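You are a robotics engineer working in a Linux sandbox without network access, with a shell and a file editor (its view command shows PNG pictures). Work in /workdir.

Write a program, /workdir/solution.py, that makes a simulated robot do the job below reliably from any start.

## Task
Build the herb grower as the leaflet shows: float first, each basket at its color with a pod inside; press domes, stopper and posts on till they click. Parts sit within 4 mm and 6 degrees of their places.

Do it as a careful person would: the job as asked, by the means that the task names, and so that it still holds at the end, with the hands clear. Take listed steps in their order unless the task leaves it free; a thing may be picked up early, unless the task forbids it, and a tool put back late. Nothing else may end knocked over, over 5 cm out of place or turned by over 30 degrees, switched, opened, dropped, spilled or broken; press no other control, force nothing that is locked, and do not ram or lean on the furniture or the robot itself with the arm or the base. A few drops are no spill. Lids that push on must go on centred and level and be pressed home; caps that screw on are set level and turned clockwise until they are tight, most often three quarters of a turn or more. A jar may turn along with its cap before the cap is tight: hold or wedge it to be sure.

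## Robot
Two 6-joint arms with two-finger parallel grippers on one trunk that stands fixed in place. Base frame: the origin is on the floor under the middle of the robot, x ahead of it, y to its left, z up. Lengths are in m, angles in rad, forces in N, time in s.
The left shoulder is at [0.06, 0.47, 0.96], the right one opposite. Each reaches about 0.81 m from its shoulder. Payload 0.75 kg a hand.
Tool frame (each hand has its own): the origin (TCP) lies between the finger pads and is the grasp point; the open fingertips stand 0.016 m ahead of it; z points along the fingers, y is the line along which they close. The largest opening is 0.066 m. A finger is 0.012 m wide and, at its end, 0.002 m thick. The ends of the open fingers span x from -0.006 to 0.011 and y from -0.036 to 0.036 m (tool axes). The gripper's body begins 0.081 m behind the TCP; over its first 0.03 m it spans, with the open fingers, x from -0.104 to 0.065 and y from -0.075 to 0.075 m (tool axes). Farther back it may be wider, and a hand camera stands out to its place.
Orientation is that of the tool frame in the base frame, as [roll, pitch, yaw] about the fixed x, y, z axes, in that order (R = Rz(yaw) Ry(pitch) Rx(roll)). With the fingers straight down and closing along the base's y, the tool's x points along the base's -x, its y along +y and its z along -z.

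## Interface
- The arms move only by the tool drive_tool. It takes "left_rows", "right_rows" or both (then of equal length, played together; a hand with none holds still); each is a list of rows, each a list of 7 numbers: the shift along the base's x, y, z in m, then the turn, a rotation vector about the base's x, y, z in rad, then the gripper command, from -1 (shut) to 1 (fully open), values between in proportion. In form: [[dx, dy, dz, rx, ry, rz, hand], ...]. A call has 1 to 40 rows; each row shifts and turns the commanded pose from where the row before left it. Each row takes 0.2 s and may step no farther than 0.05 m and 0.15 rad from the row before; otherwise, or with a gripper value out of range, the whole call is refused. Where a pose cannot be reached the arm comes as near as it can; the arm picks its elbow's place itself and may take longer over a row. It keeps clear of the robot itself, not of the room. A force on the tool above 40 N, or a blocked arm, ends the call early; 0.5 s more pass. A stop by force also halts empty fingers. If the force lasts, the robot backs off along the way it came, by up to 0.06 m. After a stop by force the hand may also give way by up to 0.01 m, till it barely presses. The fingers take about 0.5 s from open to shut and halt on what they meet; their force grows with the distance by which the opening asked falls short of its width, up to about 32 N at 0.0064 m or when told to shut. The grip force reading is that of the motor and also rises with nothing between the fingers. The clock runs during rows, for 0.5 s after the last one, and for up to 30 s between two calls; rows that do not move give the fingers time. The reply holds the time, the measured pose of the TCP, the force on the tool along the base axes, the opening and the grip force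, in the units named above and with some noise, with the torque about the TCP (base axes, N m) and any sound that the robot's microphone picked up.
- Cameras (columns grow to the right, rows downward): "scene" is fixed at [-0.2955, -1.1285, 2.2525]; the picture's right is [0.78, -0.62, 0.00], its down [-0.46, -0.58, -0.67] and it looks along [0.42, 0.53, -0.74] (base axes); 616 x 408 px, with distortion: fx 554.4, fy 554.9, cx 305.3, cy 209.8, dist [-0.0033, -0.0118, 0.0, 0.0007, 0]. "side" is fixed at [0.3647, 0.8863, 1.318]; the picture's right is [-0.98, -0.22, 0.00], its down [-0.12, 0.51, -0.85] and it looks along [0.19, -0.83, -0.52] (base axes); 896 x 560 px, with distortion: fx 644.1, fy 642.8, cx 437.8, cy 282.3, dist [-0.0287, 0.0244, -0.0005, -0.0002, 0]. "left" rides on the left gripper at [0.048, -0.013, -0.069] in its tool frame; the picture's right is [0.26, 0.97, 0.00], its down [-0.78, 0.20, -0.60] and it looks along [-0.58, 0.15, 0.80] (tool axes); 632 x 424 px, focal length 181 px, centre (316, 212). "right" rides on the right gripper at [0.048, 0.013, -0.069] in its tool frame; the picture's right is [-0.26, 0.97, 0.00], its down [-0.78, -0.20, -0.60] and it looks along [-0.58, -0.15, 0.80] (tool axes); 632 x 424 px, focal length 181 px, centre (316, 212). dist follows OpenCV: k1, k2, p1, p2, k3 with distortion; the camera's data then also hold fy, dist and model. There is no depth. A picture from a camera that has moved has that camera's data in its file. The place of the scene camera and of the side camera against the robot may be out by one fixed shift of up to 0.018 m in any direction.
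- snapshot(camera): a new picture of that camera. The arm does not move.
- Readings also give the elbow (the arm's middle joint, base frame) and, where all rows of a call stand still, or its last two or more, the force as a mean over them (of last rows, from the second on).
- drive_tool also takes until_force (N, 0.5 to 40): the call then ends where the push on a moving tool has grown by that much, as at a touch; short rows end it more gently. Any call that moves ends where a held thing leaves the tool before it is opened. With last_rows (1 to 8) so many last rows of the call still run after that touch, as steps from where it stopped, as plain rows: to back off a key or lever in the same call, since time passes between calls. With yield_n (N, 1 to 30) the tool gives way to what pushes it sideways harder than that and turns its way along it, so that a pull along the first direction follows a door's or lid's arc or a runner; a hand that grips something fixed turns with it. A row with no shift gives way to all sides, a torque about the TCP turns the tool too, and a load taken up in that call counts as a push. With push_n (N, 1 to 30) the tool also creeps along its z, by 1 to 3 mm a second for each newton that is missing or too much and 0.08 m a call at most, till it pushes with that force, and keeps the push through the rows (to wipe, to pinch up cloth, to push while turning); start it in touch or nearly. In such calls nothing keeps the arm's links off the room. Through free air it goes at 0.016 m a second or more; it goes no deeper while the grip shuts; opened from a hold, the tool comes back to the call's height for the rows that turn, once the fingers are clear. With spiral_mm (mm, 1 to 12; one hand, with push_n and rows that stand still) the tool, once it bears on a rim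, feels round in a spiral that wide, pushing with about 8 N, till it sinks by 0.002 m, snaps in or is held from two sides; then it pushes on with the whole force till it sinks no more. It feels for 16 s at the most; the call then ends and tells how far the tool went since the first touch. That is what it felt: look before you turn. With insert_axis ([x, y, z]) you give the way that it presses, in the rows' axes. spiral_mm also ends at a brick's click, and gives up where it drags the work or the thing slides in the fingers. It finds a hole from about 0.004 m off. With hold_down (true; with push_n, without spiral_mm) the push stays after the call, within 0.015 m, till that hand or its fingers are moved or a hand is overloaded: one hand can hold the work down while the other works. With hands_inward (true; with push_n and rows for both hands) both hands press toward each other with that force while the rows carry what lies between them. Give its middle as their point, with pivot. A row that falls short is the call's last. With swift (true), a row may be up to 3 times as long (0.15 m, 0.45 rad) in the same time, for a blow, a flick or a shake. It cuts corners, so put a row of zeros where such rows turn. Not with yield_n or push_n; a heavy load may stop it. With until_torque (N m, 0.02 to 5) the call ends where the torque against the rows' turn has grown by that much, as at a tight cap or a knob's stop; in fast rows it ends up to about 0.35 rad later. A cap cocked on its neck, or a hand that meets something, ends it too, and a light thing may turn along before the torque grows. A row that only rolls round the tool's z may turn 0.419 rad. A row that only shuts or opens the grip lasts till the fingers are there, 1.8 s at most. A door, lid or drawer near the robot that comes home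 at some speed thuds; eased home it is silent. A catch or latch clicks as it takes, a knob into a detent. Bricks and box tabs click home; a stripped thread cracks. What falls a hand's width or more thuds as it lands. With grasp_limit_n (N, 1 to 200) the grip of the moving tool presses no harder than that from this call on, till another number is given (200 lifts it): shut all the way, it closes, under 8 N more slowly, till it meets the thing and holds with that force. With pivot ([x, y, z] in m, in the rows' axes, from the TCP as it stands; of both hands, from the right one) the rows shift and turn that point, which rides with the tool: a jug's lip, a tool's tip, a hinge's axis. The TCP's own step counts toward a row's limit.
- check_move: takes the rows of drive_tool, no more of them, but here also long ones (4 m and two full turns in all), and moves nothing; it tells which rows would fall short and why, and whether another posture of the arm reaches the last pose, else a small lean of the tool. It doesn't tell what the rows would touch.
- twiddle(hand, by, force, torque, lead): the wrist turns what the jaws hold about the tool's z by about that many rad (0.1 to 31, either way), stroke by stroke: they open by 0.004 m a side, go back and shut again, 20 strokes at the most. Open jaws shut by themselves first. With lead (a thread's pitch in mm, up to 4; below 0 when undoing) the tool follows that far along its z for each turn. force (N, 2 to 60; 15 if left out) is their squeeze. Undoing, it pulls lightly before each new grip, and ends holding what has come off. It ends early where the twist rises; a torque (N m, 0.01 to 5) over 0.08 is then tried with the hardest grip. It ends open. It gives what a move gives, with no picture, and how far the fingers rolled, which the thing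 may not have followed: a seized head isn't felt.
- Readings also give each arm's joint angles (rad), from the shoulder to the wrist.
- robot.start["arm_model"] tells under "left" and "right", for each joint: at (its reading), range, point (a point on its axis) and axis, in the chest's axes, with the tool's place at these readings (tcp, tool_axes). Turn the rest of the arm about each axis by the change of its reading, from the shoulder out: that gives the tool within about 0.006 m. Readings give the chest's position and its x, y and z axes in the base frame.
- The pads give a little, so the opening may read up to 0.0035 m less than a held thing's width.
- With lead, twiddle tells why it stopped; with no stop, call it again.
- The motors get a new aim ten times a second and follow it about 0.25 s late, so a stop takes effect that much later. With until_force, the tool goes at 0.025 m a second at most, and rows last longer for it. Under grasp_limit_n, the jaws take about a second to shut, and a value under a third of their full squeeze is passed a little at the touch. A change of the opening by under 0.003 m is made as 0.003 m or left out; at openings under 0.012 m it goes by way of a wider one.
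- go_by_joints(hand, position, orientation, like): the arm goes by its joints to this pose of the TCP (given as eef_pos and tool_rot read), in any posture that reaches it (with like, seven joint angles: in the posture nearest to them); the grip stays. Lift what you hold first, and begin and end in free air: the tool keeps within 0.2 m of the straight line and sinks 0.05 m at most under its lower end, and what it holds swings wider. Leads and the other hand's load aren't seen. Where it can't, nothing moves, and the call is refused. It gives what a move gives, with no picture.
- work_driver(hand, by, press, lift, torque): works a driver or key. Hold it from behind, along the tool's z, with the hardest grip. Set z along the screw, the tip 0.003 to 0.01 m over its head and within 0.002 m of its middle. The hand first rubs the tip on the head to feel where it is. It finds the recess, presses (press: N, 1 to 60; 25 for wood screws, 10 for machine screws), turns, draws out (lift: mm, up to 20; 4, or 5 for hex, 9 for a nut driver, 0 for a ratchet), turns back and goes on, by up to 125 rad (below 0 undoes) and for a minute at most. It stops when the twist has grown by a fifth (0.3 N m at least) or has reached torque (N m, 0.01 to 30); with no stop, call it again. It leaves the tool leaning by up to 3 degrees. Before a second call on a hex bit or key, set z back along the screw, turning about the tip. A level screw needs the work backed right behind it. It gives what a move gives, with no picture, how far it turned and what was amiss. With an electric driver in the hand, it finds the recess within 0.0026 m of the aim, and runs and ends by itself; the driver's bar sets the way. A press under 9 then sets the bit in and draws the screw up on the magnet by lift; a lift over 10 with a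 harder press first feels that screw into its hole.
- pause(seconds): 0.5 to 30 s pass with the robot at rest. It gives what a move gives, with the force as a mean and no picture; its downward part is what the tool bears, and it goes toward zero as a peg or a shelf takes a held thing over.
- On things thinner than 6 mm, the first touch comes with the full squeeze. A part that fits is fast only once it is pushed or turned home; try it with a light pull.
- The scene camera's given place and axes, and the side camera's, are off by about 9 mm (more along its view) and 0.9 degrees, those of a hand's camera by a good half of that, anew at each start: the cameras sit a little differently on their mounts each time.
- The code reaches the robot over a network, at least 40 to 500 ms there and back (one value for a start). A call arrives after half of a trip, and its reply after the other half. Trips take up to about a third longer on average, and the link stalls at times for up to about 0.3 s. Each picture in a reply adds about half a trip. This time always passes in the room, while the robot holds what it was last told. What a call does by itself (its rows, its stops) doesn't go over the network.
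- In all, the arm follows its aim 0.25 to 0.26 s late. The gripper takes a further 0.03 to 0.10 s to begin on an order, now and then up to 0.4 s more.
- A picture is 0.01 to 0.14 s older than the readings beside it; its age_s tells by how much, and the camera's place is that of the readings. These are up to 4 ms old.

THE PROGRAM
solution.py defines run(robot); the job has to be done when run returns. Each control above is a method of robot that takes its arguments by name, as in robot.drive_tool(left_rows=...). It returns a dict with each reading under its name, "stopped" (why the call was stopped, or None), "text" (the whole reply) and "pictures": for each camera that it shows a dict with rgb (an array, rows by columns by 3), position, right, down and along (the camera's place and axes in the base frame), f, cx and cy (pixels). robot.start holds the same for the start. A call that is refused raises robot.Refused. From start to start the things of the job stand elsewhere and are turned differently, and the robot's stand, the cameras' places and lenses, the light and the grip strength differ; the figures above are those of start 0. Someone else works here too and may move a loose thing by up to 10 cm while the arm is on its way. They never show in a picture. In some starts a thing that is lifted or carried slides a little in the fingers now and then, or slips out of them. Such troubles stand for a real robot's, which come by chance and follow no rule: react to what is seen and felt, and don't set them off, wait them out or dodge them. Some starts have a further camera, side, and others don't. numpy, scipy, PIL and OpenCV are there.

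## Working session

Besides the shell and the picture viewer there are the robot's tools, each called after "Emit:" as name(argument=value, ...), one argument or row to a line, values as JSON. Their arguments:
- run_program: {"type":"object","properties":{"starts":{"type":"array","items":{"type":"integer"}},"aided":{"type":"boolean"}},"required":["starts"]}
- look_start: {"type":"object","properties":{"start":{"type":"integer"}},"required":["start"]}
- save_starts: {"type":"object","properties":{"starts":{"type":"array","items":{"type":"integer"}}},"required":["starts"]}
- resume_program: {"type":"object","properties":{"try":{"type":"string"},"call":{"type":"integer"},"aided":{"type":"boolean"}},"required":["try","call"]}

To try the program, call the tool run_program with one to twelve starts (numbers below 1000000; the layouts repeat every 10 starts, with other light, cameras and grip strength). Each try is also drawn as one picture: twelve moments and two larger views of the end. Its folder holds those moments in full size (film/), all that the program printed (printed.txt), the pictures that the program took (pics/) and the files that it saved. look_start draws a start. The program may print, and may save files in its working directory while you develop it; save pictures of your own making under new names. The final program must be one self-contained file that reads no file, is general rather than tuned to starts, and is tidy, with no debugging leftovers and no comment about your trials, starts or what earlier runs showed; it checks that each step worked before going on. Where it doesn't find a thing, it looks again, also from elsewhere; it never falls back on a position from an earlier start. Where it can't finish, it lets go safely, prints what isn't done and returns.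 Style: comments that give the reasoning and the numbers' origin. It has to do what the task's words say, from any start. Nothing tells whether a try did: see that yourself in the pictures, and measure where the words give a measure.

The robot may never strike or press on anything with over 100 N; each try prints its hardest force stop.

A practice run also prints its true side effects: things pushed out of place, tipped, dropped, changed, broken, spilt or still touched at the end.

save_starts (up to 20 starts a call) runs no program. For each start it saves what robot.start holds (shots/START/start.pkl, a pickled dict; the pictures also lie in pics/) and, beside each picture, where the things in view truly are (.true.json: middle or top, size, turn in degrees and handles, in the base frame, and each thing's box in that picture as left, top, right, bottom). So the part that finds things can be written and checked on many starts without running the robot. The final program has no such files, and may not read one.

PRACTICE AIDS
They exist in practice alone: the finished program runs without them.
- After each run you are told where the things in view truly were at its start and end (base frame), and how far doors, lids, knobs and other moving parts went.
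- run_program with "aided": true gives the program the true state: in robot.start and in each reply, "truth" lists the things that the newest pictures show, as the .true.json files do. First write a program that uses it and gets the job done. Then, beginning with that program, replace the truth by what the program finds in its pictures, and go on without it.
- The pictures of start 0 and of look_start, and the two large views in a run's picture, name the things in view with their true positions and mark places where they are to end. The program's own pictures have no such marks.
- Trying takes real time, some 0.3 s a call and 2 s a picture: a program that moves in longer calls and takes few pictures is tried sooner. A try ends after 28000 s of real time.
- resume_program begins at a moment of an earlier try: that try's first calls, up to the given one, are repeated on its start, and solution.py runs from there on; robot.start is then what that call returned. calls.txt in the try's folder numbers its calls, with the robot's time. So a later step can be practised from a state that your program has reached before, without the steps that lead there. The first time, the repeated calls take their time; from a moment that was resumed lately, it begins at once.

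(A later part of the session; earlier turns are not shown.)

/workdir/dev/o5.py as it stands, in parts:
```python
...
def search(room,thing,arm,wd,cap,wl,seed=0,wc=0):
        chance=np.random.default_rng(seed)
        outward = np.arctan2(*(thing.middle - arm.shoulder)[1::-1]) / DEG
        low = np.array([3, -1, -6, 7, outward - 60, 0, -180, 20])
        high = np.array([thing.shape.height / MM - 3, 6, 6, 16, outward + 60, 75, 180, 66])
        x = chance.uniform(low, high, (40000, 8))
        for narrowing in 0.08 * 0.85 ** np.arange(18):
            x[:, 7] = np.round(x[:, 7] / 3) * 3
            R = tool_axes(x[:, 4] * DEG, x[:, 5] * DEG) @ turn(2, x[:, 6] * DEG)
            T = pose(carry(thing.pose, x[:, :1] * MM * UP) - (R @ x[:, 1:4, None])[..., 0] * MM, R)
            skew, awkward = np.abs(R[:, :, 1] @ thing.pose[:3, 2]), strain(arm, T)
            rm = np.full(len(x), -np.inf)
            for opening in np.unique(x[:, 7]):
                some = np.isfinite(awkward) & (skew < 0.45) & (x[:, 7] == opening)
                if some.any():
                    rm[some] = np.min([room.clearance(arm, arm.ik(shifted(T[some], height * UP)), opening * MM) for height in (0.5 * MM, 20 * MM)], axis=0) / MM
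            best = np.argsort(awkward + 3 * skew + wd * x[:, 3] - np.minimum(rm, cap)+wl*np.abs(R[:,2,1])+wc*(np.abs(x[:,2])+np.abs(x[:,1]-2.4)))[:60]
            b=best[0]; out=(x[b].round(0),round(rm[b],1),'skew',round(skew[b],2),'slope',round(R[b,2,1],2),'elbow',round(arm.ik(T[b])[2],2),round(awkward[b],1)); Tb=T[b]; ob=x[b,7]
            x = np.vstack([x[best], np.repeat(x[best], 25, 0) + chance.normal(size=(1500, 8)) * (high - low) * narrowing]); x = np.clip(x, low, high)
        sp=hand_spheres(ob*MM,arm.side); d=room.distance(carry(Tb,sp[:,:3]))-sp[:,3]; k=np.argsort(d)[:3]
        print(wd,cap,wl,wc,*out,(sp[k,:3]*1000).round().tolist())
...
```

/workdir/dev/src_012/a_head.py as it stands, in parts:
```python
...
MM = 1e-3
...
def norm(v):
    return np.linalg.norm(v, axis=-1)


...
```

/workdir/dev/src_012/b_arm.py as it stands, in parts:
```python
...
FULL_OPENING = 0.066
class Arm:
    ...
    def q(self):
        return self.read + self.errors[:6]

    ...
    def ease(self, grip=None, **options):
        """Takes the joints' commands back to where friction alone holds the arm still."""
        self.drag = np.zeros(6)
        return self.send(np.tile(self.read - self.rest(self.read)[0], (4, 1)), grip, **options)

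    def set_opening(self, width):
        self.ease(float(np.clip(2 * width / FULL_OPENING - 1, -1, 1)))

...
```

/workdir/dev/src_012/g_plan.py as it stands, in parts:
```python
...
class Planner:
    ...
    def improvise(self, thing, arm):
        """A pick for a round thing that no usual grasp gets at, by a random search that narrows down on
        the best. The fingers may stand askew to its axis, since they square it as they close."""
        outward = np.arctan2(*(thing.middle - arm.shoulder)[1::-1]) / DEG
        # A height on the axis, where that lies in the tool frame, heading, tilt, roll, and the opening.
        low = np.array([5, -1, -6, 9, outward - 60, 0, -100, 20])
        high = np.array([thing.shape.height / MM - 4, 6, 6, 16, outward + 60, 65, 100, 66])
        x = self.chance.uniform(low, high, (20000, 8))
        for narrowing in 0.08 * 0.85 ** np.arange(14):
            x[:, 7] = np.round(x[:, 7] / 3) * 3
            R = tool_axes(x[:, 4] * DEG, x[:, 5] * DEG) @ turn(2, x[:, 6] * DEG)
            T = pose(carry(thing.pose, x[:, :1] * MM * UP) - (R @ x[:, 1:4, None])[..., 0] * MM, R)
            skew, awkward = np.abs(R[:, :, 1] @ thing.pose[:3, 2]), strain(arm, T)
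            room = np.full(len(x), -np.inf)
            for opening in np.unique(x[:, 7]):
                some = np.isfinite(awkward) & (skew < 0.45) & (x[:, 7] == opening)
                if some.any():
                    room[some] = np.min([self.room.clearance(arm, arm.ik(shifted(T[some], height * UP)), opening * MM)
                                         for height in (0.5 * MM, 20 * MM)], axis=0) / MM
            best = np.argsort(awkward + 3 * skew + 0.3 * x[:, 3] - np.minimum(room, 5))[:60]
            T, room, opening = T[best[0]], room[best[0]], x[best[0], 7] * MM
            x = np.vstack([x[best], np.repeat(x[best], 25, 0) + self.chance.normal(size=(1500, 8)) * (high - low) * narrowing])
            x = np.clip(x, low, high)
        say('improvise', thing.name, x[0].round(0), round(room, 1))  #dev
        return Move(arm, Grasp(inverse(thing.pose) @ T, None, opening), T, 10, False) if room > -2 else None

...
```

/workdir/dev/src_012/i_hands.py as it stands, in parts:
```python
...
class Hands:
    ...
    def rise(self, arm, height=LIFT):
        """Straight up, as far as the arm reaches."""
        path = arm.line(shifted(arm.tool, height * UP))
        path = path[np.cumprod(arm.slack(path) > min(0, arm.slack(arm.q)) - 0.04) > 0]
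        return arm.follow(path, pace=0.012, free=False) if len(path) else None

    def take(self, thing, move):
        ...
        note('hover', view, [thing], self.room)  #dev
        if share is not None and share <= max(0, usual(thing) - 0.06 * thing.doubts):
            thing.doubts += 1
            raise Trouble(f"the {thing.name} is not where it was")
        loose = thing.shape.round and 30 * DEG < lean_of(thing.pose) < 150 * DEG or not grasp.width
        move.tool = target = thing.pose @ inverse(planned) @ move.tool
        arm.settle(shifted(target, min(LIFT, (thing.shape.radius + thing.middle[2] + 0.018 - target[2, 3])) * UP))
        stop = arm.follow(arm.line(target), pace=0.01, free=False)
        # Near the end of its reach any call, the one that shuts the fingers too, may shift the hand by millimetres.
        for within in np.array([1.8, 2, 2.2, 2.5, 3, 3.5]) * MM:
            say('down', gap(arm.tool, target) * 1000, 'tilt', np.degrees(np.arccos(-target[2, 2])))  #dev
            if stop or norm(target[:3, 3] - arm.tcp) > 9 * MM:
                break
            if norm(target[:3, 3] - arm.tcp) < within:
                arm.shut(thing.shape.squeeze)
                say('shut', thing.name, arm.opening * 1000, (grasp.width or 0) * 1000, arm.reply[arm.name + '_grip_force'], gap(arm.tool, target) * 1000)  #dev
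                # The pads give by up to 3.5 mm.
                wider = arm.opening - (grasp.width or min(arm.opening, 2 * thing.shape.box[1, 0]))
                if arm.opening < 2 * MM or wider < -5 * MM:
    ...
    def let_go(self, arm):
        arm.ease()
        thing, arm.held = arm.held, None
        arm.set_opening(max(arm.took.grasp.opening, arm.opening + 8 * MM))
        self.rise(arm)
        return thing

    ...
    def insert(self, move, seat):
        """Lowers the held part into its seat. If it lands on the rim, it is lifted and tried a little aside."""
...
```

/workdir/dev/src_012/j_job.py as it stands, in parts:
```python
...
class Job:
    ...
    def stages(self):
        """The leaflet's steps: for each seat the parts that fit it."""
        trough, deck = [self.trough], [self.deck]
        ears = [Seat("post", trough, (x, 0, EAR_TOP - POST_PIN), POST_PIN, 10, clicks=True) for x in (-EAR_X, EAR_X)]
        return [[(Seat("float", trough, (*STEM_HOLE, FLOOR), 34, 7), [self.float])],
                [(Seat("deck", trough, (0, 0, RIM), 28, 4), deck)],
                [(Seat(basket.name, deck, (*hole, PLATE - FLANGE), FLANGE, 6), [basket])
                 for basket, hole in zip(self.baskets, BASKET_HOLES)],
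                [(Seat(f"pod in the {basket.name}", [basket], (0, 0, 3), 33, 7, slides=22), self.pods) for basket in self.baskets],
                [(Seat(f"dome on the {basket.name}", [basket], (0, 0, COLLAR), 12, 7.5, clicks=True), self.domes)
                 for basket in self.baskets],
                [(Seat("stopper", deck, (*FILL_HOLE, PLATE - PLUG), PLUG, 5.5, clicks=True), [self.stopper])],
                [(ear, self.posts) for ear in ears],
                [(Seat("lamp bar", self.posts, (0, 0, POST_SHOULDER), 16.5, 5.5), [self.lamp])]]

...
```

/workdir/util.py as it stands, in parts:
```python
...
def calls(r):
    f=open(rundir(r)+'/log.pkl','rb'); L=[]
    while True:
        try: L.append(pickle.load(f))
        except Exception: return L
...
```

```bash
cd /workdir && cat > dev/z1.py <<'E'
import sys,glob; sys.path.insert(0,'/workdir'); import util, numpy as np
np.set_printoptions(precision=1,suppress=True,linewidth=200)
rows=[]
for d in sorted(glob.glob('/workdir/runs/01[02]_start*')):
    last={}; g={'left':1,'right':1}
    for nm,kw,rep in util.calls(d):
        if nm=='drive_tool':
            h='left' if 'left_rows' in kw else 'right'; r=np.array(kw[h+'_rows']); p=np.array(rep[h+'_eef_pos']); q=rep[h+'_joint angles']
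            if h in last and len(r)==4 and np.abs(r[1:,:6]).max()<1e-6:
                kind='shut' if r[-1,6]==-1 and g[h]>-1 else 'open' if r[-1,6]>g[h] else 'ease'
                rows.append((kind,q[1],q[3],np.linalg.norm(r[0,:3])*1000,r[0,2]*1000,*((p-last[h])*1000),d[-11:],rep['time_s']))
            last[h]=p; g[h]=r[-1,6]
for kind in('shut','open','ease'):
  for lo,hi in((.4,.7),(.7,.9),(.9,1.1),(1.1,1.5),(1.5,3)):
    A=np.array([x[1:8] for x in rows if x[0]==kind and lo<x[2]<=hi])
    if len(A):
        for nm,s in(('small',A[:,2]<2),('big',A[:,2]>=2)):
            if s.any(): print(kind,lo,hi,nm,s.sum(),'cmd',A[s,2].mean().round(1),'mean',A[s,4:].mean(0),'sd',A[s,4:].std(0),'max',np.abs(A[s,4:]).max(0))
for x in rows:
    if x[0]=='shut' and x[2]<.8: print(np.array(x[1:8])*[100,100,1,1,1,1,1],x[8:])
E
python dev/z1.py
```

```text
shut 0.4 0.7 big 63 cmd 11.0 mean [0.2 0.1 0.8] sd [1.  1.  2.8] max [2.4 3.4 7.3]
shut 0.7 0.9 small 1 cmd 1.4 mean [0.1 0.  2.4] sd [0. 0. 0.] max [0.1 0.  2.4]
shut 0.7 0.9 big 186 cmd 11.3 mean [ 0.  -0.   0.3] sd [0.8 0.8 2.1] max [3.8 3.8 9.3]
shut 0.9 1.1 big 184 cmd 10.5 mean [0.1 0.  0.2] sd [0.5 0.5 0.9] max [2.  1.6 3.5]
shut 1.1 1.5 big 181 cmd 9.6 mean [0.  0.1 0.1] sd [0.4 0.4 0.4] max [1.4 2.  2.1]
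shut 1.5 3 big 86 cmd 8.1 mean [-0.  0.  0.] sd [0.4 0.3 0.2] max [1.3 1.1 0.7]
open 0.4 0.7 small 8 cmd 0.6 mean [0.1 0.  0. ] sd [0.3 0.3 0.4] max [0.5 0.8 0.9]
open 0.4 0.7 big 16 cmd 5.3 mean [ 0.4 -0.4  2.6] sd [0.9 0.8 2.6] max [2.1 1.9 6.6]
open 0.7 0.9 small 128 cmd 0.7 mean [0.  0.  0.1] sd [0.4 0.4 0.8] max [1.5 2.7 4.5]
open 0.7 0.9 big 42 cmd 3.7 mean [0.4 0.1 1.2] sd [0.6 0.7 1.9] max [1.8 1.9 6.1]
open 0.9 1.1 small 231 cmd 0.6 mean [0.1 0.  0.2] sd [0.4 0.4 0.8] max [1.6 2.  5. ]
open 0.9 1.1 big 37 cmd 2.6 mean [ 0.1 -0.   0.3] sd [0.5 0.4 0.9] max [1.1 1.  3.3]
open 1.1 1.5 small 149 cmd 0.5 mean [-0.  -0.   0.3] sd [0.4 0.4 0.5] max [1.9 2.2 2.2]
open 1.1 1.5 big 31 cmd 6.4 mean [-0.2  0.2 -0. ] sd [0.5 0.6 0.9] max [1.5 2.7 3.9]
open 1.5 3 small 49 cmd 0.5 mean [ 0.  -0.1  0.1] sd [0.3 0.2 0.2] max [0.9 1.  0.8]
open 1.5 3 big 6 cmd 12.4 mean [-0.6 -0.4 -0. ] sd [0.4 0.5 0.2] max [1.3 1.  0.4]
ease 0.4 0.7 small 3 cmd 1.1 mean [0.  0.2 0.7] sd [0.1 0.2 0.4] max [0.1 0.5 1.2]
ease 0.4 0.7 big 10 cmd 14.9 mean [ 0.2 -0.   1.4] sd [0.4 0.3 1.3] max [1.2 0.6 4. ]
ease 0.7 0.9 small 33 cmd 0.6 mean [ 0.  -0.   0.2] sd [0.1 0.1 0.5] max [0.3 0.5 2.3]
ease 0.7 0.9 big 161 cmd 17.7 mean [0.1 0.1 0.6] sd [0.4 0.5 1.1] max [1.8 2.2 6.4]
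ease 0.9 1.1 small 42 cmd 0.5 mean [ 0.  -0.   0.1] sd [0.1 0.2 0.2] max [0.4 0.4 0.7]
ease 0.9 1.1 big 283 cmd 17.2 mean [0.1 0.  0.4] sd [0.4 0.4 0.9] max [2.3 1.6 5. ]
ease 1.1 1.5 small 50 cmd 0.4 mean [ 0.  -0.   0.2] sd [0.2 0.2 0.2] max [0.7 0.7 1.1]
ease 1.1 1.5 big 184 cmd 15.9 mean [0.  0.1 0.2] sd [0.4 0.3 0.5] max [1.7 1.2 2.9]
ease 1.5 3 small 21 cmd 0.3 mean [ 0.  -0.   0.1] sd [0.2 0.1 0.1] max [0.7 0.3 0.5]
ease 1.5 3 big 52 cmd 16.1 mean [0.  0.  0.2] sd [0.3 0.3 0.3] max [1.  1.3 1.4]
[104.9  71.9  11.8  11.1  -0.4   0.   -0.2] ('010_start40', 151.4)
[99.7 75.7 14.  13.6 -0.4  0.7 -0.5] ('010_start40', 241.3)
[104.9  70.3  13.8  13.1   1.2  -1.2   4.2] ('010_start40', 412.3)
[104.4  71.4   9.1  -9.    0.9  -1.    5.2] ('010_start40', 417.6)
[104.2  71.6   5.   -5.    1.3  -0.6   2.1] ('010_start40', 424.9)
[104.2  70.7   5.4   5.    0.9  -0.5   4.6] ('010_start40', 430.2)
[103.7  73.7  12.8  12.4   1.1  -0.8   1.8] ('010_start40', 456.8)
[103.3  74.5  12.2  11.8   1.   -0.2   2.2] ('010_start40', 578.6)
[101.9  77.3  12.9  12.4   0.3  -0.1  -0.8] ('010_start40', 640.4)
[102.3  76.6  13.   12.7  -0.4   0.    1.2] ('010_start40', 701.3)
[123.2  61.1   9.    8.8   0.9   0.9   1.8] ('010_start40', 763.0)
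[104.2  78.5   8.1   7.9  -1.1   1.9  -2.8] ('010_start40', 983.1)
[107.   72.6  14.1  13.3   0.3   0.5  -2.2] ('010_start40', 1096.6)
[107.3  70.5  14.2  13.4   0.   -0.2   1.5] ('010_start40', 1208.6)
[112.4  60.9  14.9  14.2   0.   -0.4   0.9] ('010_start40', 1261.9)
[103.8  79.6   7.6   7.6  -0.4   1.4  -3.1] ('010_start40', 1321.6)
[103.8  78.9   6.9   6.8   0.2  -0.2  -0.5] ('010_start40', 1326.8)
[110.5  75.6  14.4  13.5   0.5   0.2  -0.3] ('010_start40', 1442.3)
[110.   76.1  14.2  13.2   1.   -0.6   1.1] ('010_start40', 1550.9)
[110.7  72.1  13.4  12.8   0.4   0.3   1.2] ('010_start40', 1630.8)
[109.3  77.7  14.8  13.9  -0.9   1.4  -0.5] ('010_start40', 1676.2)
[119.   75.2  17.1  16.4  -1.2   0.4  -1.5] ('010_start40', 1743.3)
[110.   75.2  12.5 -11.6   0.9  -0.8   3.4] ('010_start40', 1792.2)
[110.   76.1   6.4  -6.4  -0.7   0.5   1.1] ('010_start40', 1797.4)
[97.9 79.8  7.8 -7.7 -0.6 -0.3 -1. ] ('010_start41', 232.7)
[99.3 74.4 13.6 13.   1.7 -3.   8.8] ('010_start41', 296.5)
[98.3 79.8  7.9 -7.6 -0.9  0.5 -1.1] ('010_start41', 302.0)
[101.2  79.1  14.   13.6  -0.8  -0.9   0.3] ('010_start41', 696.8)
[107.2  72.1  12.4  11.6   0.2  -0.6   2. ] ('010_start41', 1072.0)
[103.5  74.4   8.2   8.   -0.1   0.5   1.3] ('010_start41', 1129.2)
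[105.1  78.2   6.6   6.5  -1.    1.9  -4.3] ('010_start41', 1184.9)
[105.6  76.4   8.2   7.9  -0.3   0.7  -3.6] ('010_start41', 1190.2)
[110.7  69.6  10.5  10.4  -1.6  -0.4  -1.2] ('010_start41', 1257.9)
[105.9  75.   12.4  11.8  -0.7  -0.3   0.1] ('010_start41', 1322.9)
[117.3  59.7   7.4  -7.4   2.4  -2.    6.7] ('010_start41', 1491.0)
[115.9  65.4  10.3  -9.6  -0.5   1.1  -0.3] ('010_start41', 1496.3)
[114.5  69.1   8.4   8.2  -0.1   2.5  -3.2] ('010_start41', 1809.2)
[115.4  66.    9.1   9.   -0.5  -0.1  -0.2] ('010_start41', 1814.0)
[116.1  65.3  12.7  11.9   0.4   0.6  -0.4] ('010_start41', 1926.0)
[108.9  79.4   9.3   8.9  -0.2  -0.2   1. ] ('010_start41', 2043.7)
[103.3  78.9  13.7  13.4  -1.3   0.7   0.1] ('010_start42', 139.9)
[104.   72.8  13.7  13.5   1.1  -0.6  -0.1] ('010_start43', 171.7)
[104.9  70.7  13.3  13.    0.7   0.9   3.1] ('010_start44', 176.6)
[120.6  70.3  10.5  10.3   0.2   2.1   1.5] ('010_start44', 718.1)
[120.6  72.6  11.8  11.2  -1.7   0.3  -3.4] ('010_start44', 725.8)
[106.6  75.   15.6  15.1  -0.4   0.7   0.5] ('010_start45', 202.6)
[97.  79.8 12.8 12.3 -1.3  0.5 -3. ] ('010_start45', 259.4)
[101.1  78.   15.7  15.1  -0.3   0.    0.2] ('010_start46', 169.3)
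[111.2  63.2  14.9  14.4   0.2   0.6   0.9] ('010_start46', 1312.3)
[116.4  60.    9.5   9.1  -0.4   0.4  -0.6] ('010_start46', 1444.2)
[115.2  63.7   8.7   8.1   2.1  -1.5   2.2] ('010_start46', 1657.7)
[120.1  72.1   9.4   9.3  -0.4   0.8   0.2] ('010_start46', 1779.9)
[101.6  77.5  14.6  14.3   0.2   0.2   0.1] ('010_start48', 183.6)
[104.4  72.1  12.7  12.    1.   -1.    2.1] ('010_start48', 659.4)
[106.5  72.4   9.4  -9.2  -0.2  -0.6   2.6] ('010_start48', 940.6)
[101.6  79.6  13.3  12.7  -0.9  -0.6  -1.1] ('010_start48', 1124.1)
[113.3  56.5   6.4  -5.8   1.    1.1   6.5] ('010_start48', 1265.9)
[112.7  60.7  15.5  14.2  -1.    0.1  -1. ] ('010_start48', 1272.5)
[115.7  72.6   8.7  -8.1   0.5   0.3   0.9] ('010_start48', 1863.6)
[102.3  77.5  10.8  10.3   0.3  -0.3  -1. ] ('010_start49', 170.9)
[97.6 77.5 12.4 11.8 -0.6 -0.3  0.1] ('010_start49', 214.3)
[100.2  74.4  12.9  12.6  -0.2  -0.4  -0.6] ('010_start49', 257.0)
[106.3  66.5  10.    9.7  -1.    0.9  -0.1] ('010_start49', 423.2)
[106.1  67.4  13.8  13.4  -0.8  -0.5   0.1] ('010_start49', 530.9)
[122.7  67.7  12.8  12.2   1.2  -0.1   2.2] ('010_start49', 646.2)
[122.9  67.7  11.3  11.2   0.1  -0.1   0.3] ('010_start49', 676.2)
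[107.5  69.1  12.6  12.2   0.9   0.6   2.4] ('010_start49', 914.0)
[108.7  68.2  12.4  11.9   1.4   1.   -1.9] ('010_start49', 1018.8)
[110.5  70.3   9.8  -9.6   1.4   1.3   3.1] ('010_start49', 1078.8)
[111.7  63.   13.8  13.   -1.2   1.2  -3.9] ('010_start49', 1124.3)
[111.   62.1   8.4  -8.1  -0.2  -1.1   3. ] ('010_start49', 1129.2)
[109.6  78.    9.2   8.9   0.8  -1.    3.7] ('010_start49', 1296.7)
[114.7  68.8  10.3  10.   -0.2  -0.3  -0.1] ('010_start49', 1454.6)
[119.7  57.8  14.1  13.5   0.    0.1  -0.6] ('010_start49', 1519.3)
[109.6  79.4  13.1  12.4  -0.1  -0.8   1. ] ('010_start49', 1565.0)
[101.6  77.5  12.6  11.8   0.1  -0.8   0. ] ('010_start50', 171.6)
[99.7 75.6 13.2 12.8  0.5 -0.2  0.7] ('010_start50', 289.1)
[102.6  75.7  14.6  14.   -0.2  -0.2   0.3] ('010_start50', 498.9)
[102.6  76.3  12.6  12.1   0.1   0.   -0.3] ('010_start50', 619.7)
[120.3  68.2   9.5   9.3   0.    0.1   0.3] ('010_start50', 752.0)
[101.6  78.4   9.1   8.8  -0.2   1.   -1.1] ('010_start50', 871.4)
[104.9  76.4  13.2  12.5  -0.6   0.6  -0.9] ('010_start50', 994.7)
[104.5  77.8  11.9  11.4  -0.4   1.1  -1.6] ('010_start50', 1115.7)
[107.2  72.8  11.5  10.8  -0.3   0.3  -1. ] ('010_start50', 1245.1)
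[112.2  61.8  15.   14.5  -0.9  -1.   -0.5] ('010_start50', 1308.3)
[106.5  74.2  13.3  12.7  -1.4   1.   -3.3] ('010_start50', 1360.1)
[106.5  74.2   7.1   7.1  -1.3   1.   -2. ] ('010_start50', 1365.8)
[115.2  65.6   8.3  -7.9   0.7  -1.2   2.5] ('010_start50', 1491.2)
[116.9  61.8  13.6  12.6   1.   -1.3   3. ] ('010_start50', 1633.9)
[111.   70.9   8.8   8.8  -0.4   0.4   1.2] ('010_start50', 1734.0)
[117.1  62.1   8.9   8.6  -0.4   0.    0. ] ('010_start50', 1798.9)
[119.2  74.2  10.    9.9   0.    0.1   0.2] ('010_start50', 1887.2)
[119.6  57.2   8.5   8.4   0.   -0.6   0.2] ('010_start50', 1944.6)
[97.9 79.8 13.4 13.1  0.  -0.3 -0.9] ('010_start51', 218.4)
[102.1  76.8  12.8  12.    0.9  -0.7   3.1] ('010_start51', 526.3)
[101.6  79.2  13.   12.6  -0.4   0.7  -1.8] ('010_start51', 649.4)
[110.   65.4   7.6   7.1  -0.8   1.7  -5.9] ('010_start51', 680.0)
[109.8  64.2   9.1   8.9  -0.4   0.4  -2.5] ('010_start51', 686.0)
[106.6  73.8   9.4   9.2  -1.5   1.8  -3.4] ('010_start51', 1108.1)
[103.8  74.5   8.3  -7.8  -0.3  -0.1  -1.1] ('010_start51', 1171.6)
[106.3  74.5  12.9  12.4  -0.6   0.5  -1.2] ('010_start51', 1223.9)
[111.5  67.7  14.7  14.4  -0.8  -0.4  -1.2] ('010_start51', 1291.1)
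[106.5  72.1   9.   -8.7   0.9  -1.    4.9] ('010_start51', 1345.1)
[106.6  74.5  11.5  10.9  -0.4   0.4  -1.7] ('010_start51', 1351.2)
[111.   75.2  13.3  12.6   0.2  -0.6   0.6] ('010_start51', 1552.9)
[116.6  64.6   9.1   8.7  -0.8   0.9  -1.9] ('010_start51', 1685.1)
[112.9  70.9   9.1   8.8   0.3   0.2   0.3] ('010_start51', 1817.9)
[105.1  72.1  13.6  13.2  -1.1  -0.9  -3.1] ('012_start64', 180.6)
[104.9  71.9  15.3 -15.   -0.4  -0.3  -1.1] ('012_start64', 186.8)
[121.5  68.1  15.4  14.6  -1.4   0.7  -2. ] ('012_start64', 707.7)
[104.5  76.4  14.3  13.5   0.4  -0.1   0.3] ('012_start64', 929.9)
[111.7  66.1  16.3  15.7   1.4   0.7   3.2] ('012_start64', 1251.0)
[113.6  74.4   9.4  -8.8   0.   -0.8   1.3] ('012_start64', 1380.4)
[113.3  69.1  14.5  13.9   0.2   0.    0.8] ('012_start64', 1599.4)
[122.   63.4  10.3  10.    0.3   0.2   1.3] ('012_start64', 1709.8)
[116.9  62.   11.7  11.   -1.2   0.   -2.3] ('012_start64', 2002.4)
[106.3  75.7   9.8   9.8  -0.4  -0.3  -0.8] ('012_start65', 189.2)
[109.4  72.1   9.8   9.4   0.4  -0.4  -1.2] ('012_start65', 1188.6)
[110.   75.9   8.9   8.8  -0.6  -0.2   1.9] ('012_start65', 1569.8)
[119.9  67.    7.1  -6.8   1.1   0.2   3.2] ('012_start65', 1761.4)
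[119.9  68.8  15.1  14.5   0.8  -0.1   1.8] ('012_start65', 1766.3)
[100.9  78.   15.1  14.5  -0.5   0.1   0. ] ('012_start66', 180.3)
[112.4  61.6  13.9  13.4   0.1   0.9   0.1] ('012_start66', 1412.2)
[122.   67.    9.6   9.5   2.1   1.6   5.4] ('012_start66', 1973.1)
[122.   68.1   3.7   2.1   2.4  -1.2   3.7] ('012_start66', 1979.2)
[109.3  77.1  12.7  11.9   0.2  -0.6   0.5] ('012_start66', 2198.2)
[118.9  63.7   8.1  -7.7   0.1   0.7   2.9] ('012_start67', 779.5)
[112.6  66.5   9.8   9.7  -0.7  -0.3  -3.1] ('012_start67', 1295.9)
[120.8  75.    9.9   9.7   0.5  -1.1  -0.7] ('012_start67', 1765.0)
[110.3  70.3  14.6  14.    0.4   0.    0. ] ('012_start68', 835.0)
[112.9  60.   10.6   9.4  -0.2   0.6  -0.8] ('012_start68', 1132.4)
[116.6  70.2  10.2  10.    0.7   0.4   1.5] ('012_start68', 1573.3)
[97.  77.8 12.4 11.9  0.6  0.1  1.9] ('012_start69', 220.8)
[97.7 78.  14.  13.6  1.1 -0.6  1.4] ('012_start69', 274.4)
[105.1  70.7   8.7  -8.4   0.5  -0.4   0.5] ('012_start69', 471.9)
[105.4  69.1  13.6  12.8   0.8  -1.3   3.2] ('012_start69', 601.0)
[122.9  66.8  11.6  11.5   1.4  -1.7   1.3] ('012_start69', 739.3)
[106.6  69.6   7.3   7.   -0.6   0.8  -4.1] ('012_start69', 845.6)
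[106.5  65.6  10.9 -10.8   1.7  -0.9   3.9] ('012_start69', 851.3)
[108.9  65.4   5.8  -5.4   0.6  -0.7   2.8] ('012_start69', 1042.3)
[106.3  71.6  14.   13.4   1.   -1.3   1.8] ('012_start69', 1170.4)
[109.3  72.8  10.3 -10.1   0.2   0.7   2. ] ('012_start69', 1231.2)
[106.8  72.8  13.3  12.7  -0.5   1.   -3.9] ('012_start69', 1294.3)
[106.6  71.9   6.9   6.7   0.2  -0.5   0.6] ('012_start69', 1300.0)
[110.5  74.5   8.2   8.   -0.3   0.6  -1.1] ('012_start69', 1506.1)
[120.1  55.5  14.3  13.6  -1.5  -0.6  -0.9] ('012_start69', 1634.2)
[117.8  58.3   8.    7.7   0.1  -1.7   5.3] ('012_start69', 1760.4)
[118.7  58.5  13.4  12.5  -0.1   0.5   0. ] ('012_start69', 1766.1)
[102.8  74.9   8.8   8.6  -0.1  -0.6  -0.1] ('012_start70', 723.9)
[122.   64.1  10.2   9.9   0.2   0.8   0.4] ('012_start70', 857.2)
[108.7  79.4  13.8  12.8  -0.6   0.5   0.1] ('012_start70', 1610.4)
[108.9  78.9  13.6 -12.5  -0.4   0.4   0.9] ('012_start70', 1865.7)
[109.4  75.   12.9  12.3   0.    0.3  -1.1] ('012_start70', 2176.0)
[109.4  78.    6.7   6.6   0.6  -0.5   0.9] ('012_start70', 2228.8)
[119.   74.9   9.5   9.2   0.2   1.1   0.4] ('012_start70', 2302.8)
[108.7  79.8  14.   12.9   0.2  -0.4  -0.2] ('012_start70', 2357.0)
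[98.8 78.2 13.  12.7 -0.1  0.2 -0.6] ('012_start71', 203.8)
[105.8  71.    8.9  -8.8   3.6  -3.8   9.3] ('012_start71', 570.0)
[105.4  72.4   8.5  -8.5   1.8  -1.    5.7] ('012_start71', 575.8)
[105.2  74.7   8.2  -8.    0.1  -0.1   0.5] ('012_start71', 581.0)
[110.7  71.9  14.8 -14.1   1.5  -1.7   4.2] ('012_start71', 767.4)
[114.3  60.9  14.2  13.9   0.2  -0.3  -0.1] ('012_start71', 880.0)
[113.1  63.5   8.7  -8.4   1.6   0.3   3.2] ('012_start71', 1000.2)
[102.8  68.4  14.4  13.9   1.5   0.9   5.2] ('012_start72', 219.1)
[102.6  70.2   8.1  -7.7   0.6   0.7   1.8] ('012_start72', 224.4)
[109.1  72.3  16.3  15.6   1.   -1.4   3.3] ('012_start72', 721.6)
[102.6  79.9  13.5  12.9   0.7   0.1   1.6] ('012_start72', 796.5)
[104.5  73.5   8.7   8.6  -1.3  -1.4  -5.6] ('012_start73', 189.8)
[104.4  72.6   7.1   6.7  -0.4  -0.5  -1.1] ('012_start73', 225.2)
[111.2  66.   13.4  12.9  -1.5  -1.4  -5.1] ('012_start73', 1421.7)
[111.7  63.   10.2 -10.   -0.2  -0.3   0.9] ('012_start73', 1429.1)
[116.6  69.5  10.3   9.8   0.    0.2  -0.1] ('012_start73', 1974.6)
[104.   72.8   9.7   9.4   0.4   0.4   0. ] ('012_start74', 177.0)
[121.5  66.1   9.   -8.6   2.4   3.4   7.3] ('012_start74', 985.2)
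[105.8  76.8  15.8  15.3  -0.2   0.1   0.2] ('012_start75', 200.9)
[109.8  70.9   9.8   9.6   0.9   0.2   1.4] ('012_start75', 1176.3)
[110.5  74.   14.6  13.7   1.5   1.    3.3] ('012_start75', 1581.7)
[120.3  67.4  10.    9.6   1.4   0.1   2.7] ('012_start75', 1706.9)
```

```bash
cd /workdir/dev && sed -e 's/low = np.array(\[3, -1, -6, 7, outward - 60, 0, -180, 20\])/low = np.array([6, -1, -wc, 9, outward - 45, 0, -100, 20])/; s/high = np.array(.*/high = np.array([thing.shape.height \/ MM - 4, 6, wc, 16, outward + 45, 65, 100, 66])/; s/+wc\*(np.abs(x\[:,2\])+np.abs(x\[:,1\]-2.4))//; s/for a in (.*): search/for a in ((.3,5,0,0,1),(.5,3.5,0,0,1),(.5,3.5,0,1,1),(.5,3.5,0,0,2.5),(.5,3.5,0,1,2.5)): search/' o5.py > o7.py; python o7.py 012_start74 012_start64 012_start70 012_start69 | cut -c1-150
```

```text
012_start74 [ 783.8 -285.6  760. ]
0.3 5 0 1 [11.  5. -0. 16. 16. 43. 55. 39.] 3.0 skew 0.42 slope 0.55 elbow 0.66 2.0 [[6.0, -21.0, 15.0], [52.0, 13.0, -80.0], [-1.0, 21.0, 15.0]]
0.5 3.5 0 1 [13.  6. -1. 16. 18. 44. 57. 39.] 3.3 skew 0.41 slope 0.58 elbow 0.67 2.0 [[6.0, -21.0, 15.0], [52.0, 13.0, -80.0], [-1.0, 21.0, 15.0]]
0.5 3.5 0 1 [13.  3. -0. 16. 23. 44. 59. 36.] 2.6 skew 0.39 slope 0.6 elbow 0.68 2.0 [[-1.0, 19.0, 15.0], [6.0, -19.0, 15.0], [52.0, 13.0, -80.0]]
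0.5 3.5 0 2.5 [12.  6. -2. 15. 17. 44. 57. 39.] 3.2 skew 0.43 slope 0.58 elbow 0.67 2.0 [[6.0, -21.0, 15.0], [52.0, 13.0, -80.0], [6.0, -21.0, 12.0]]
0.5 3.5 0 2.5 [12.  6. -2. 15. 19. 44. 57. 39.] 3.5 skew 0.41 slope 0.58 elbow 0.67 2.0 [[52.0, 13.0, -80.0], [6.0, -21.0, 15.0], [6.0, -21.0, 12.0]]
012_start64 [ 783.  -284.1  761. ]
0.3 5 0 1 [12.  6. -1. 16. 20. 43. 55. 39.] 4.2 skew 0.35 slope 0.56 elbow 0.66 2.0 [[6.0, -21.0, 15.0], [-1.0, 21.0, 15.0], [52.0, 13.0, -80.0]]
0.5 3.5 0 1 [12.  6. -0. 16. 22. 44. 56. 39.] 3.5 skew 0.34 slope 0.57 elbow 0.66 2.0 [[6.0, -21.0, 15.0], [52.0, 13.0, -80.0], [-1.0, 21.0, 15.0]]
0.5 3.5 0 1 [11.  6. -1. 16. 20. 43. 56. 39.] 3.5 skew 0.36 slope 0.56 elbow 0.66 2.0 [[6.0, -21.0, 15.0], [52.0, 13.0, -80.0], [-1.0, 21.0, 15.0]]
0.5 3.5 0 2.5 [12.  6. -2. 14. 18. 44. 56. 39.] 3.5 skew 0.39 slope 0.57 elbow 0.67 2.0 [[52.0, 13.0, -80.0], [6.0, -21.0, 15.0], [-1.0, 21.0, 15.0]]
0.5 3.5 0 2.5 [11.  6. -2. 14. 16. 43. 55. 39.] 3.6 skew 0.4 slope 0.56 elbow 0.66 2.0 [[6.0, -21.0, 15.0], [52.0, 13.0, -80.0], [6.0, -21.0, 12.0]]
012_start70 [ 776.9 -343.1  758.5]
0.3 5 0 1 [26.  6. -0. 14. 18. 42. 46. 42.] 5.0 skew 0.1 slope 0.48 elbow 0.65 1.9 [[52.0, 13.0, -80.0], [6.0, -22.0, 15.0], [-1.0, 22.0, 15.0]]
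0.5 3.5 0 1 [27.  6.  0. 12. 17. 43. 47. 42.] 3.5 skew 0.12 slope 0.49 elbow 0.66 2.0 [[52.0, 13.0, -80.0], [6.0, -22.0, 15.0], [-2.0, 23.0, 8.0]]
0.5 3.5 0 1 [24.  6. -1. 12. 18. 42. 48. 42.] 3.5 skew 0.13 slope 0.49 elbow 0.65 1.9 [[6.0, -22.0, 15.0], [52.0, 13.0, -80.0], [6.0, -23.0, 12.0]]
0.5 3.5 0 2.5 [25.  6. -1. 12. 17. 42. 47. 42.] 3.6 skew 0.14 slope 0.49 elbow 0.65 1.9 [[52.0, 13.0, -80.0], [6.0, -22.0, 15.0], [6.0, -23.0, 12.0]]
0.5 3.5 0 2.5 [25.  6. -2. 12. 19. 42. 47. 45.] 3.5 skew 0.11 slope 0.49 elbow 0.65 2.0 [[52.0, 13.0, -80.0], [6.0, -24.0, 15.0], [6.0, -24.0, 12.0]]
012_start69 [ 756.6 -328.8  755.7]
0.3 5 0 1 [ 54.   5.  -0.  12.  -9.  52. -32.  57.] 5.1 skew 0.31 slope -0.42 elbow 0.72 2.5 [[7.0, -31.0, 8.0], [6.0, -30.0, 12.0], [52.0, 13.0, -80.
0.5 3.5 0 1 [ 53.   6.   0.   9.  -7.  53. -32.  57.] 3.6 skew 0.3 slope -0.42 elbow 0.73 2.5 [[52.0, 13.0, -80.0], [7.0, -31.0, 8.0], [9.0, -31.0, 3.
0.5 3.5 0 1 [ 50.   5.  -1.   9.  -8.  52. -32.  66.] 3.5 skew 0.3 slope -0.42 elbow 0.73 2.5 [[52.0, 13.0, -80.0], [6.0, 34.0, 15.0], [14.0, 39.0, -1
0.5 3.5 0 2.5 [ 53.   4.   1.  10.  -5.  51. -26.  63.] 3.6 skew 0.36 slope -0.34 elbow 0.74 2.4 [[52.0, 13.0, -80.0], [18.0, -41.0, -44.0], [7.0, -34
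0.5 3.5 0 2.5 [ 52.   6.  -2.   9.  -7.  52. -32.  63.] 3.5 skew 0.28 slope -0.42 elbow 0.74 2.5 [[52.0, 13.0, -80.0], [6.0, 33.0, 15.0], [14.0, 38.0,
```

```bash
cd /workdir && python - <<'E'
import sys; sys.path.insert(0,'dev'); from ed import *
sub('j_job','(0, 0, 3), 33, 7, slides=22)','(0, 0, 3), 29, 7, slides=26)')
sub('g_plan','''        low = np.array([5, -1, -6, 9, outward - 60, 0, -100, 20])
        high = np.array([thing.shape.height / MM - 4, 6, 6, 16, outward + 60, 65, 100, 66])''','''        # The axis stays midway between the fingers, or the first to touch would roll the thing out of reach.
        low = np.array([5, -1, -1.5, 9, outward - 45, 0, -100, 20])
        high = np.array([thing.shape.height / MM - 4, 6, 1.5, 16, outward + 45, 65, 100, 66])''')
sub('g_plan','0.3 * x[:, 3] - np.minimum(room, 5)','0.5 * x[:, 3] - np.minimum(room, 3.5)')
sub('i_hands','''        # Near the end of its reach any call, the one that shuts the fingers too, may shift the hand by millimetres.
        for within in np.array([1.8, 2, 2.2, 2.5, 3, 3.5]) * MM:
''','''        for within in np.linspace(1.8, 3.5, 9) * MM:
            # Near the end of its reach the hand may shift by millimetres as it eases, so that comes before the check.
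            stop = stop or arm.ease()
''')
sub('i_hands','''        thing, arm.held = arm.held, None
        arm.set_opening(max(arm.took.grasp.opening, arm.opening + 8 * MM))
        self.rise(arm)
''','''        thing, arm.held, narrow = arm.held, None, arm.opening + 2 * MM
        wide = min(max(arm.took.grasp.opening, arm.opening + 8 * MM), FULL_OPENING)
        for _ in range(3):
            arm.set_opening(wide)
            if arm.opening > wide - 3 * MM:
                break
            # The fingers are inside a basket's mouth, and spread there they would lift it.
            arm.set_opening(min(narrow, arm.opening - 3 * MM))
            self.rise(arm, 6 * MM)
        self.rise(arm)
''')
E
grep -h "confirm .* basket" runs/012_start*/out.txt | awk '{print $5}' | sort -n | awk '{a[NR]=$1} END{print NR, a[1],a[5],a[10],a[20],a[40],a[80]}'; grep -h -B3 "line up" runs/012_start*/out.txt | grep "confirm .* basket" | awk '$5<0.62 || $6<0.3 || $5=="hidden"' | cut -c1-100; python - <<'E'
import sys,glob; sys.path.insert(0,'/workdir'); import util, numpy as np
A=[]
for d in sorted(glob.glob('/workdir/runs/012_start*')):
    g={'left':1,'right':1}
    for nm,kw,rep in util.calls(d):
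        if nm=='drive_tool':
            h='left' if 'left_rows' in kw else 'right'; r=np.array(kw[h+'_rows'])
            if len(r)==4 and r[-1,6]>g[h] and np.abs(r[1:,:6]).max()<1e-6: A.append((rep[h+'_grip_width']*1000-(r[-1,6]+1)*33,rep[h+'_grip_width']*1000,d[-2:],rep['time_s']))
            g[h]=r[-1,6]
A.sort(); print(len(A),[(round(a,1),round(b,1),c,e) for a,b,c,e in A[:12]],A[-1])
E
```

```text
326 0.12 0.47 0.59 0.79 0.83 0.87
2042 confirm purple basket 0.39 0.0 [-0.2  0.6 -0. ] [0.  0.  0.5]
401 [(np.float64(-10.7), 24.8, '72', 1190.8), (np.float64(-0.6), 45.2, '67', 909.0), (np.float64(-0.6), 45.2, '69', 847.2), (np.float64(-0.6), 45.2, '69', 877.7), (np.float64(-0.6), 45.2, '74', 832.1), (np.float64(-0.6), 25.2, '67', 1974.4), (np.float64(-0.6), 25.2, '69', 2031.2), (np.float64(-0.5), 35.0, '68', 972.9), (np.float64(-0.5), 35.0, '73', 1423.7), (np.float64(-0.5), 45.3, '64', 446.9), (np.float64(-0.5), 45.3, '66', 778.5), (np.float64(-0.5), 45.3, '70', 458.3)] (np.float64(0.6000000000000014), 26.4, '67', 2020.4)
```

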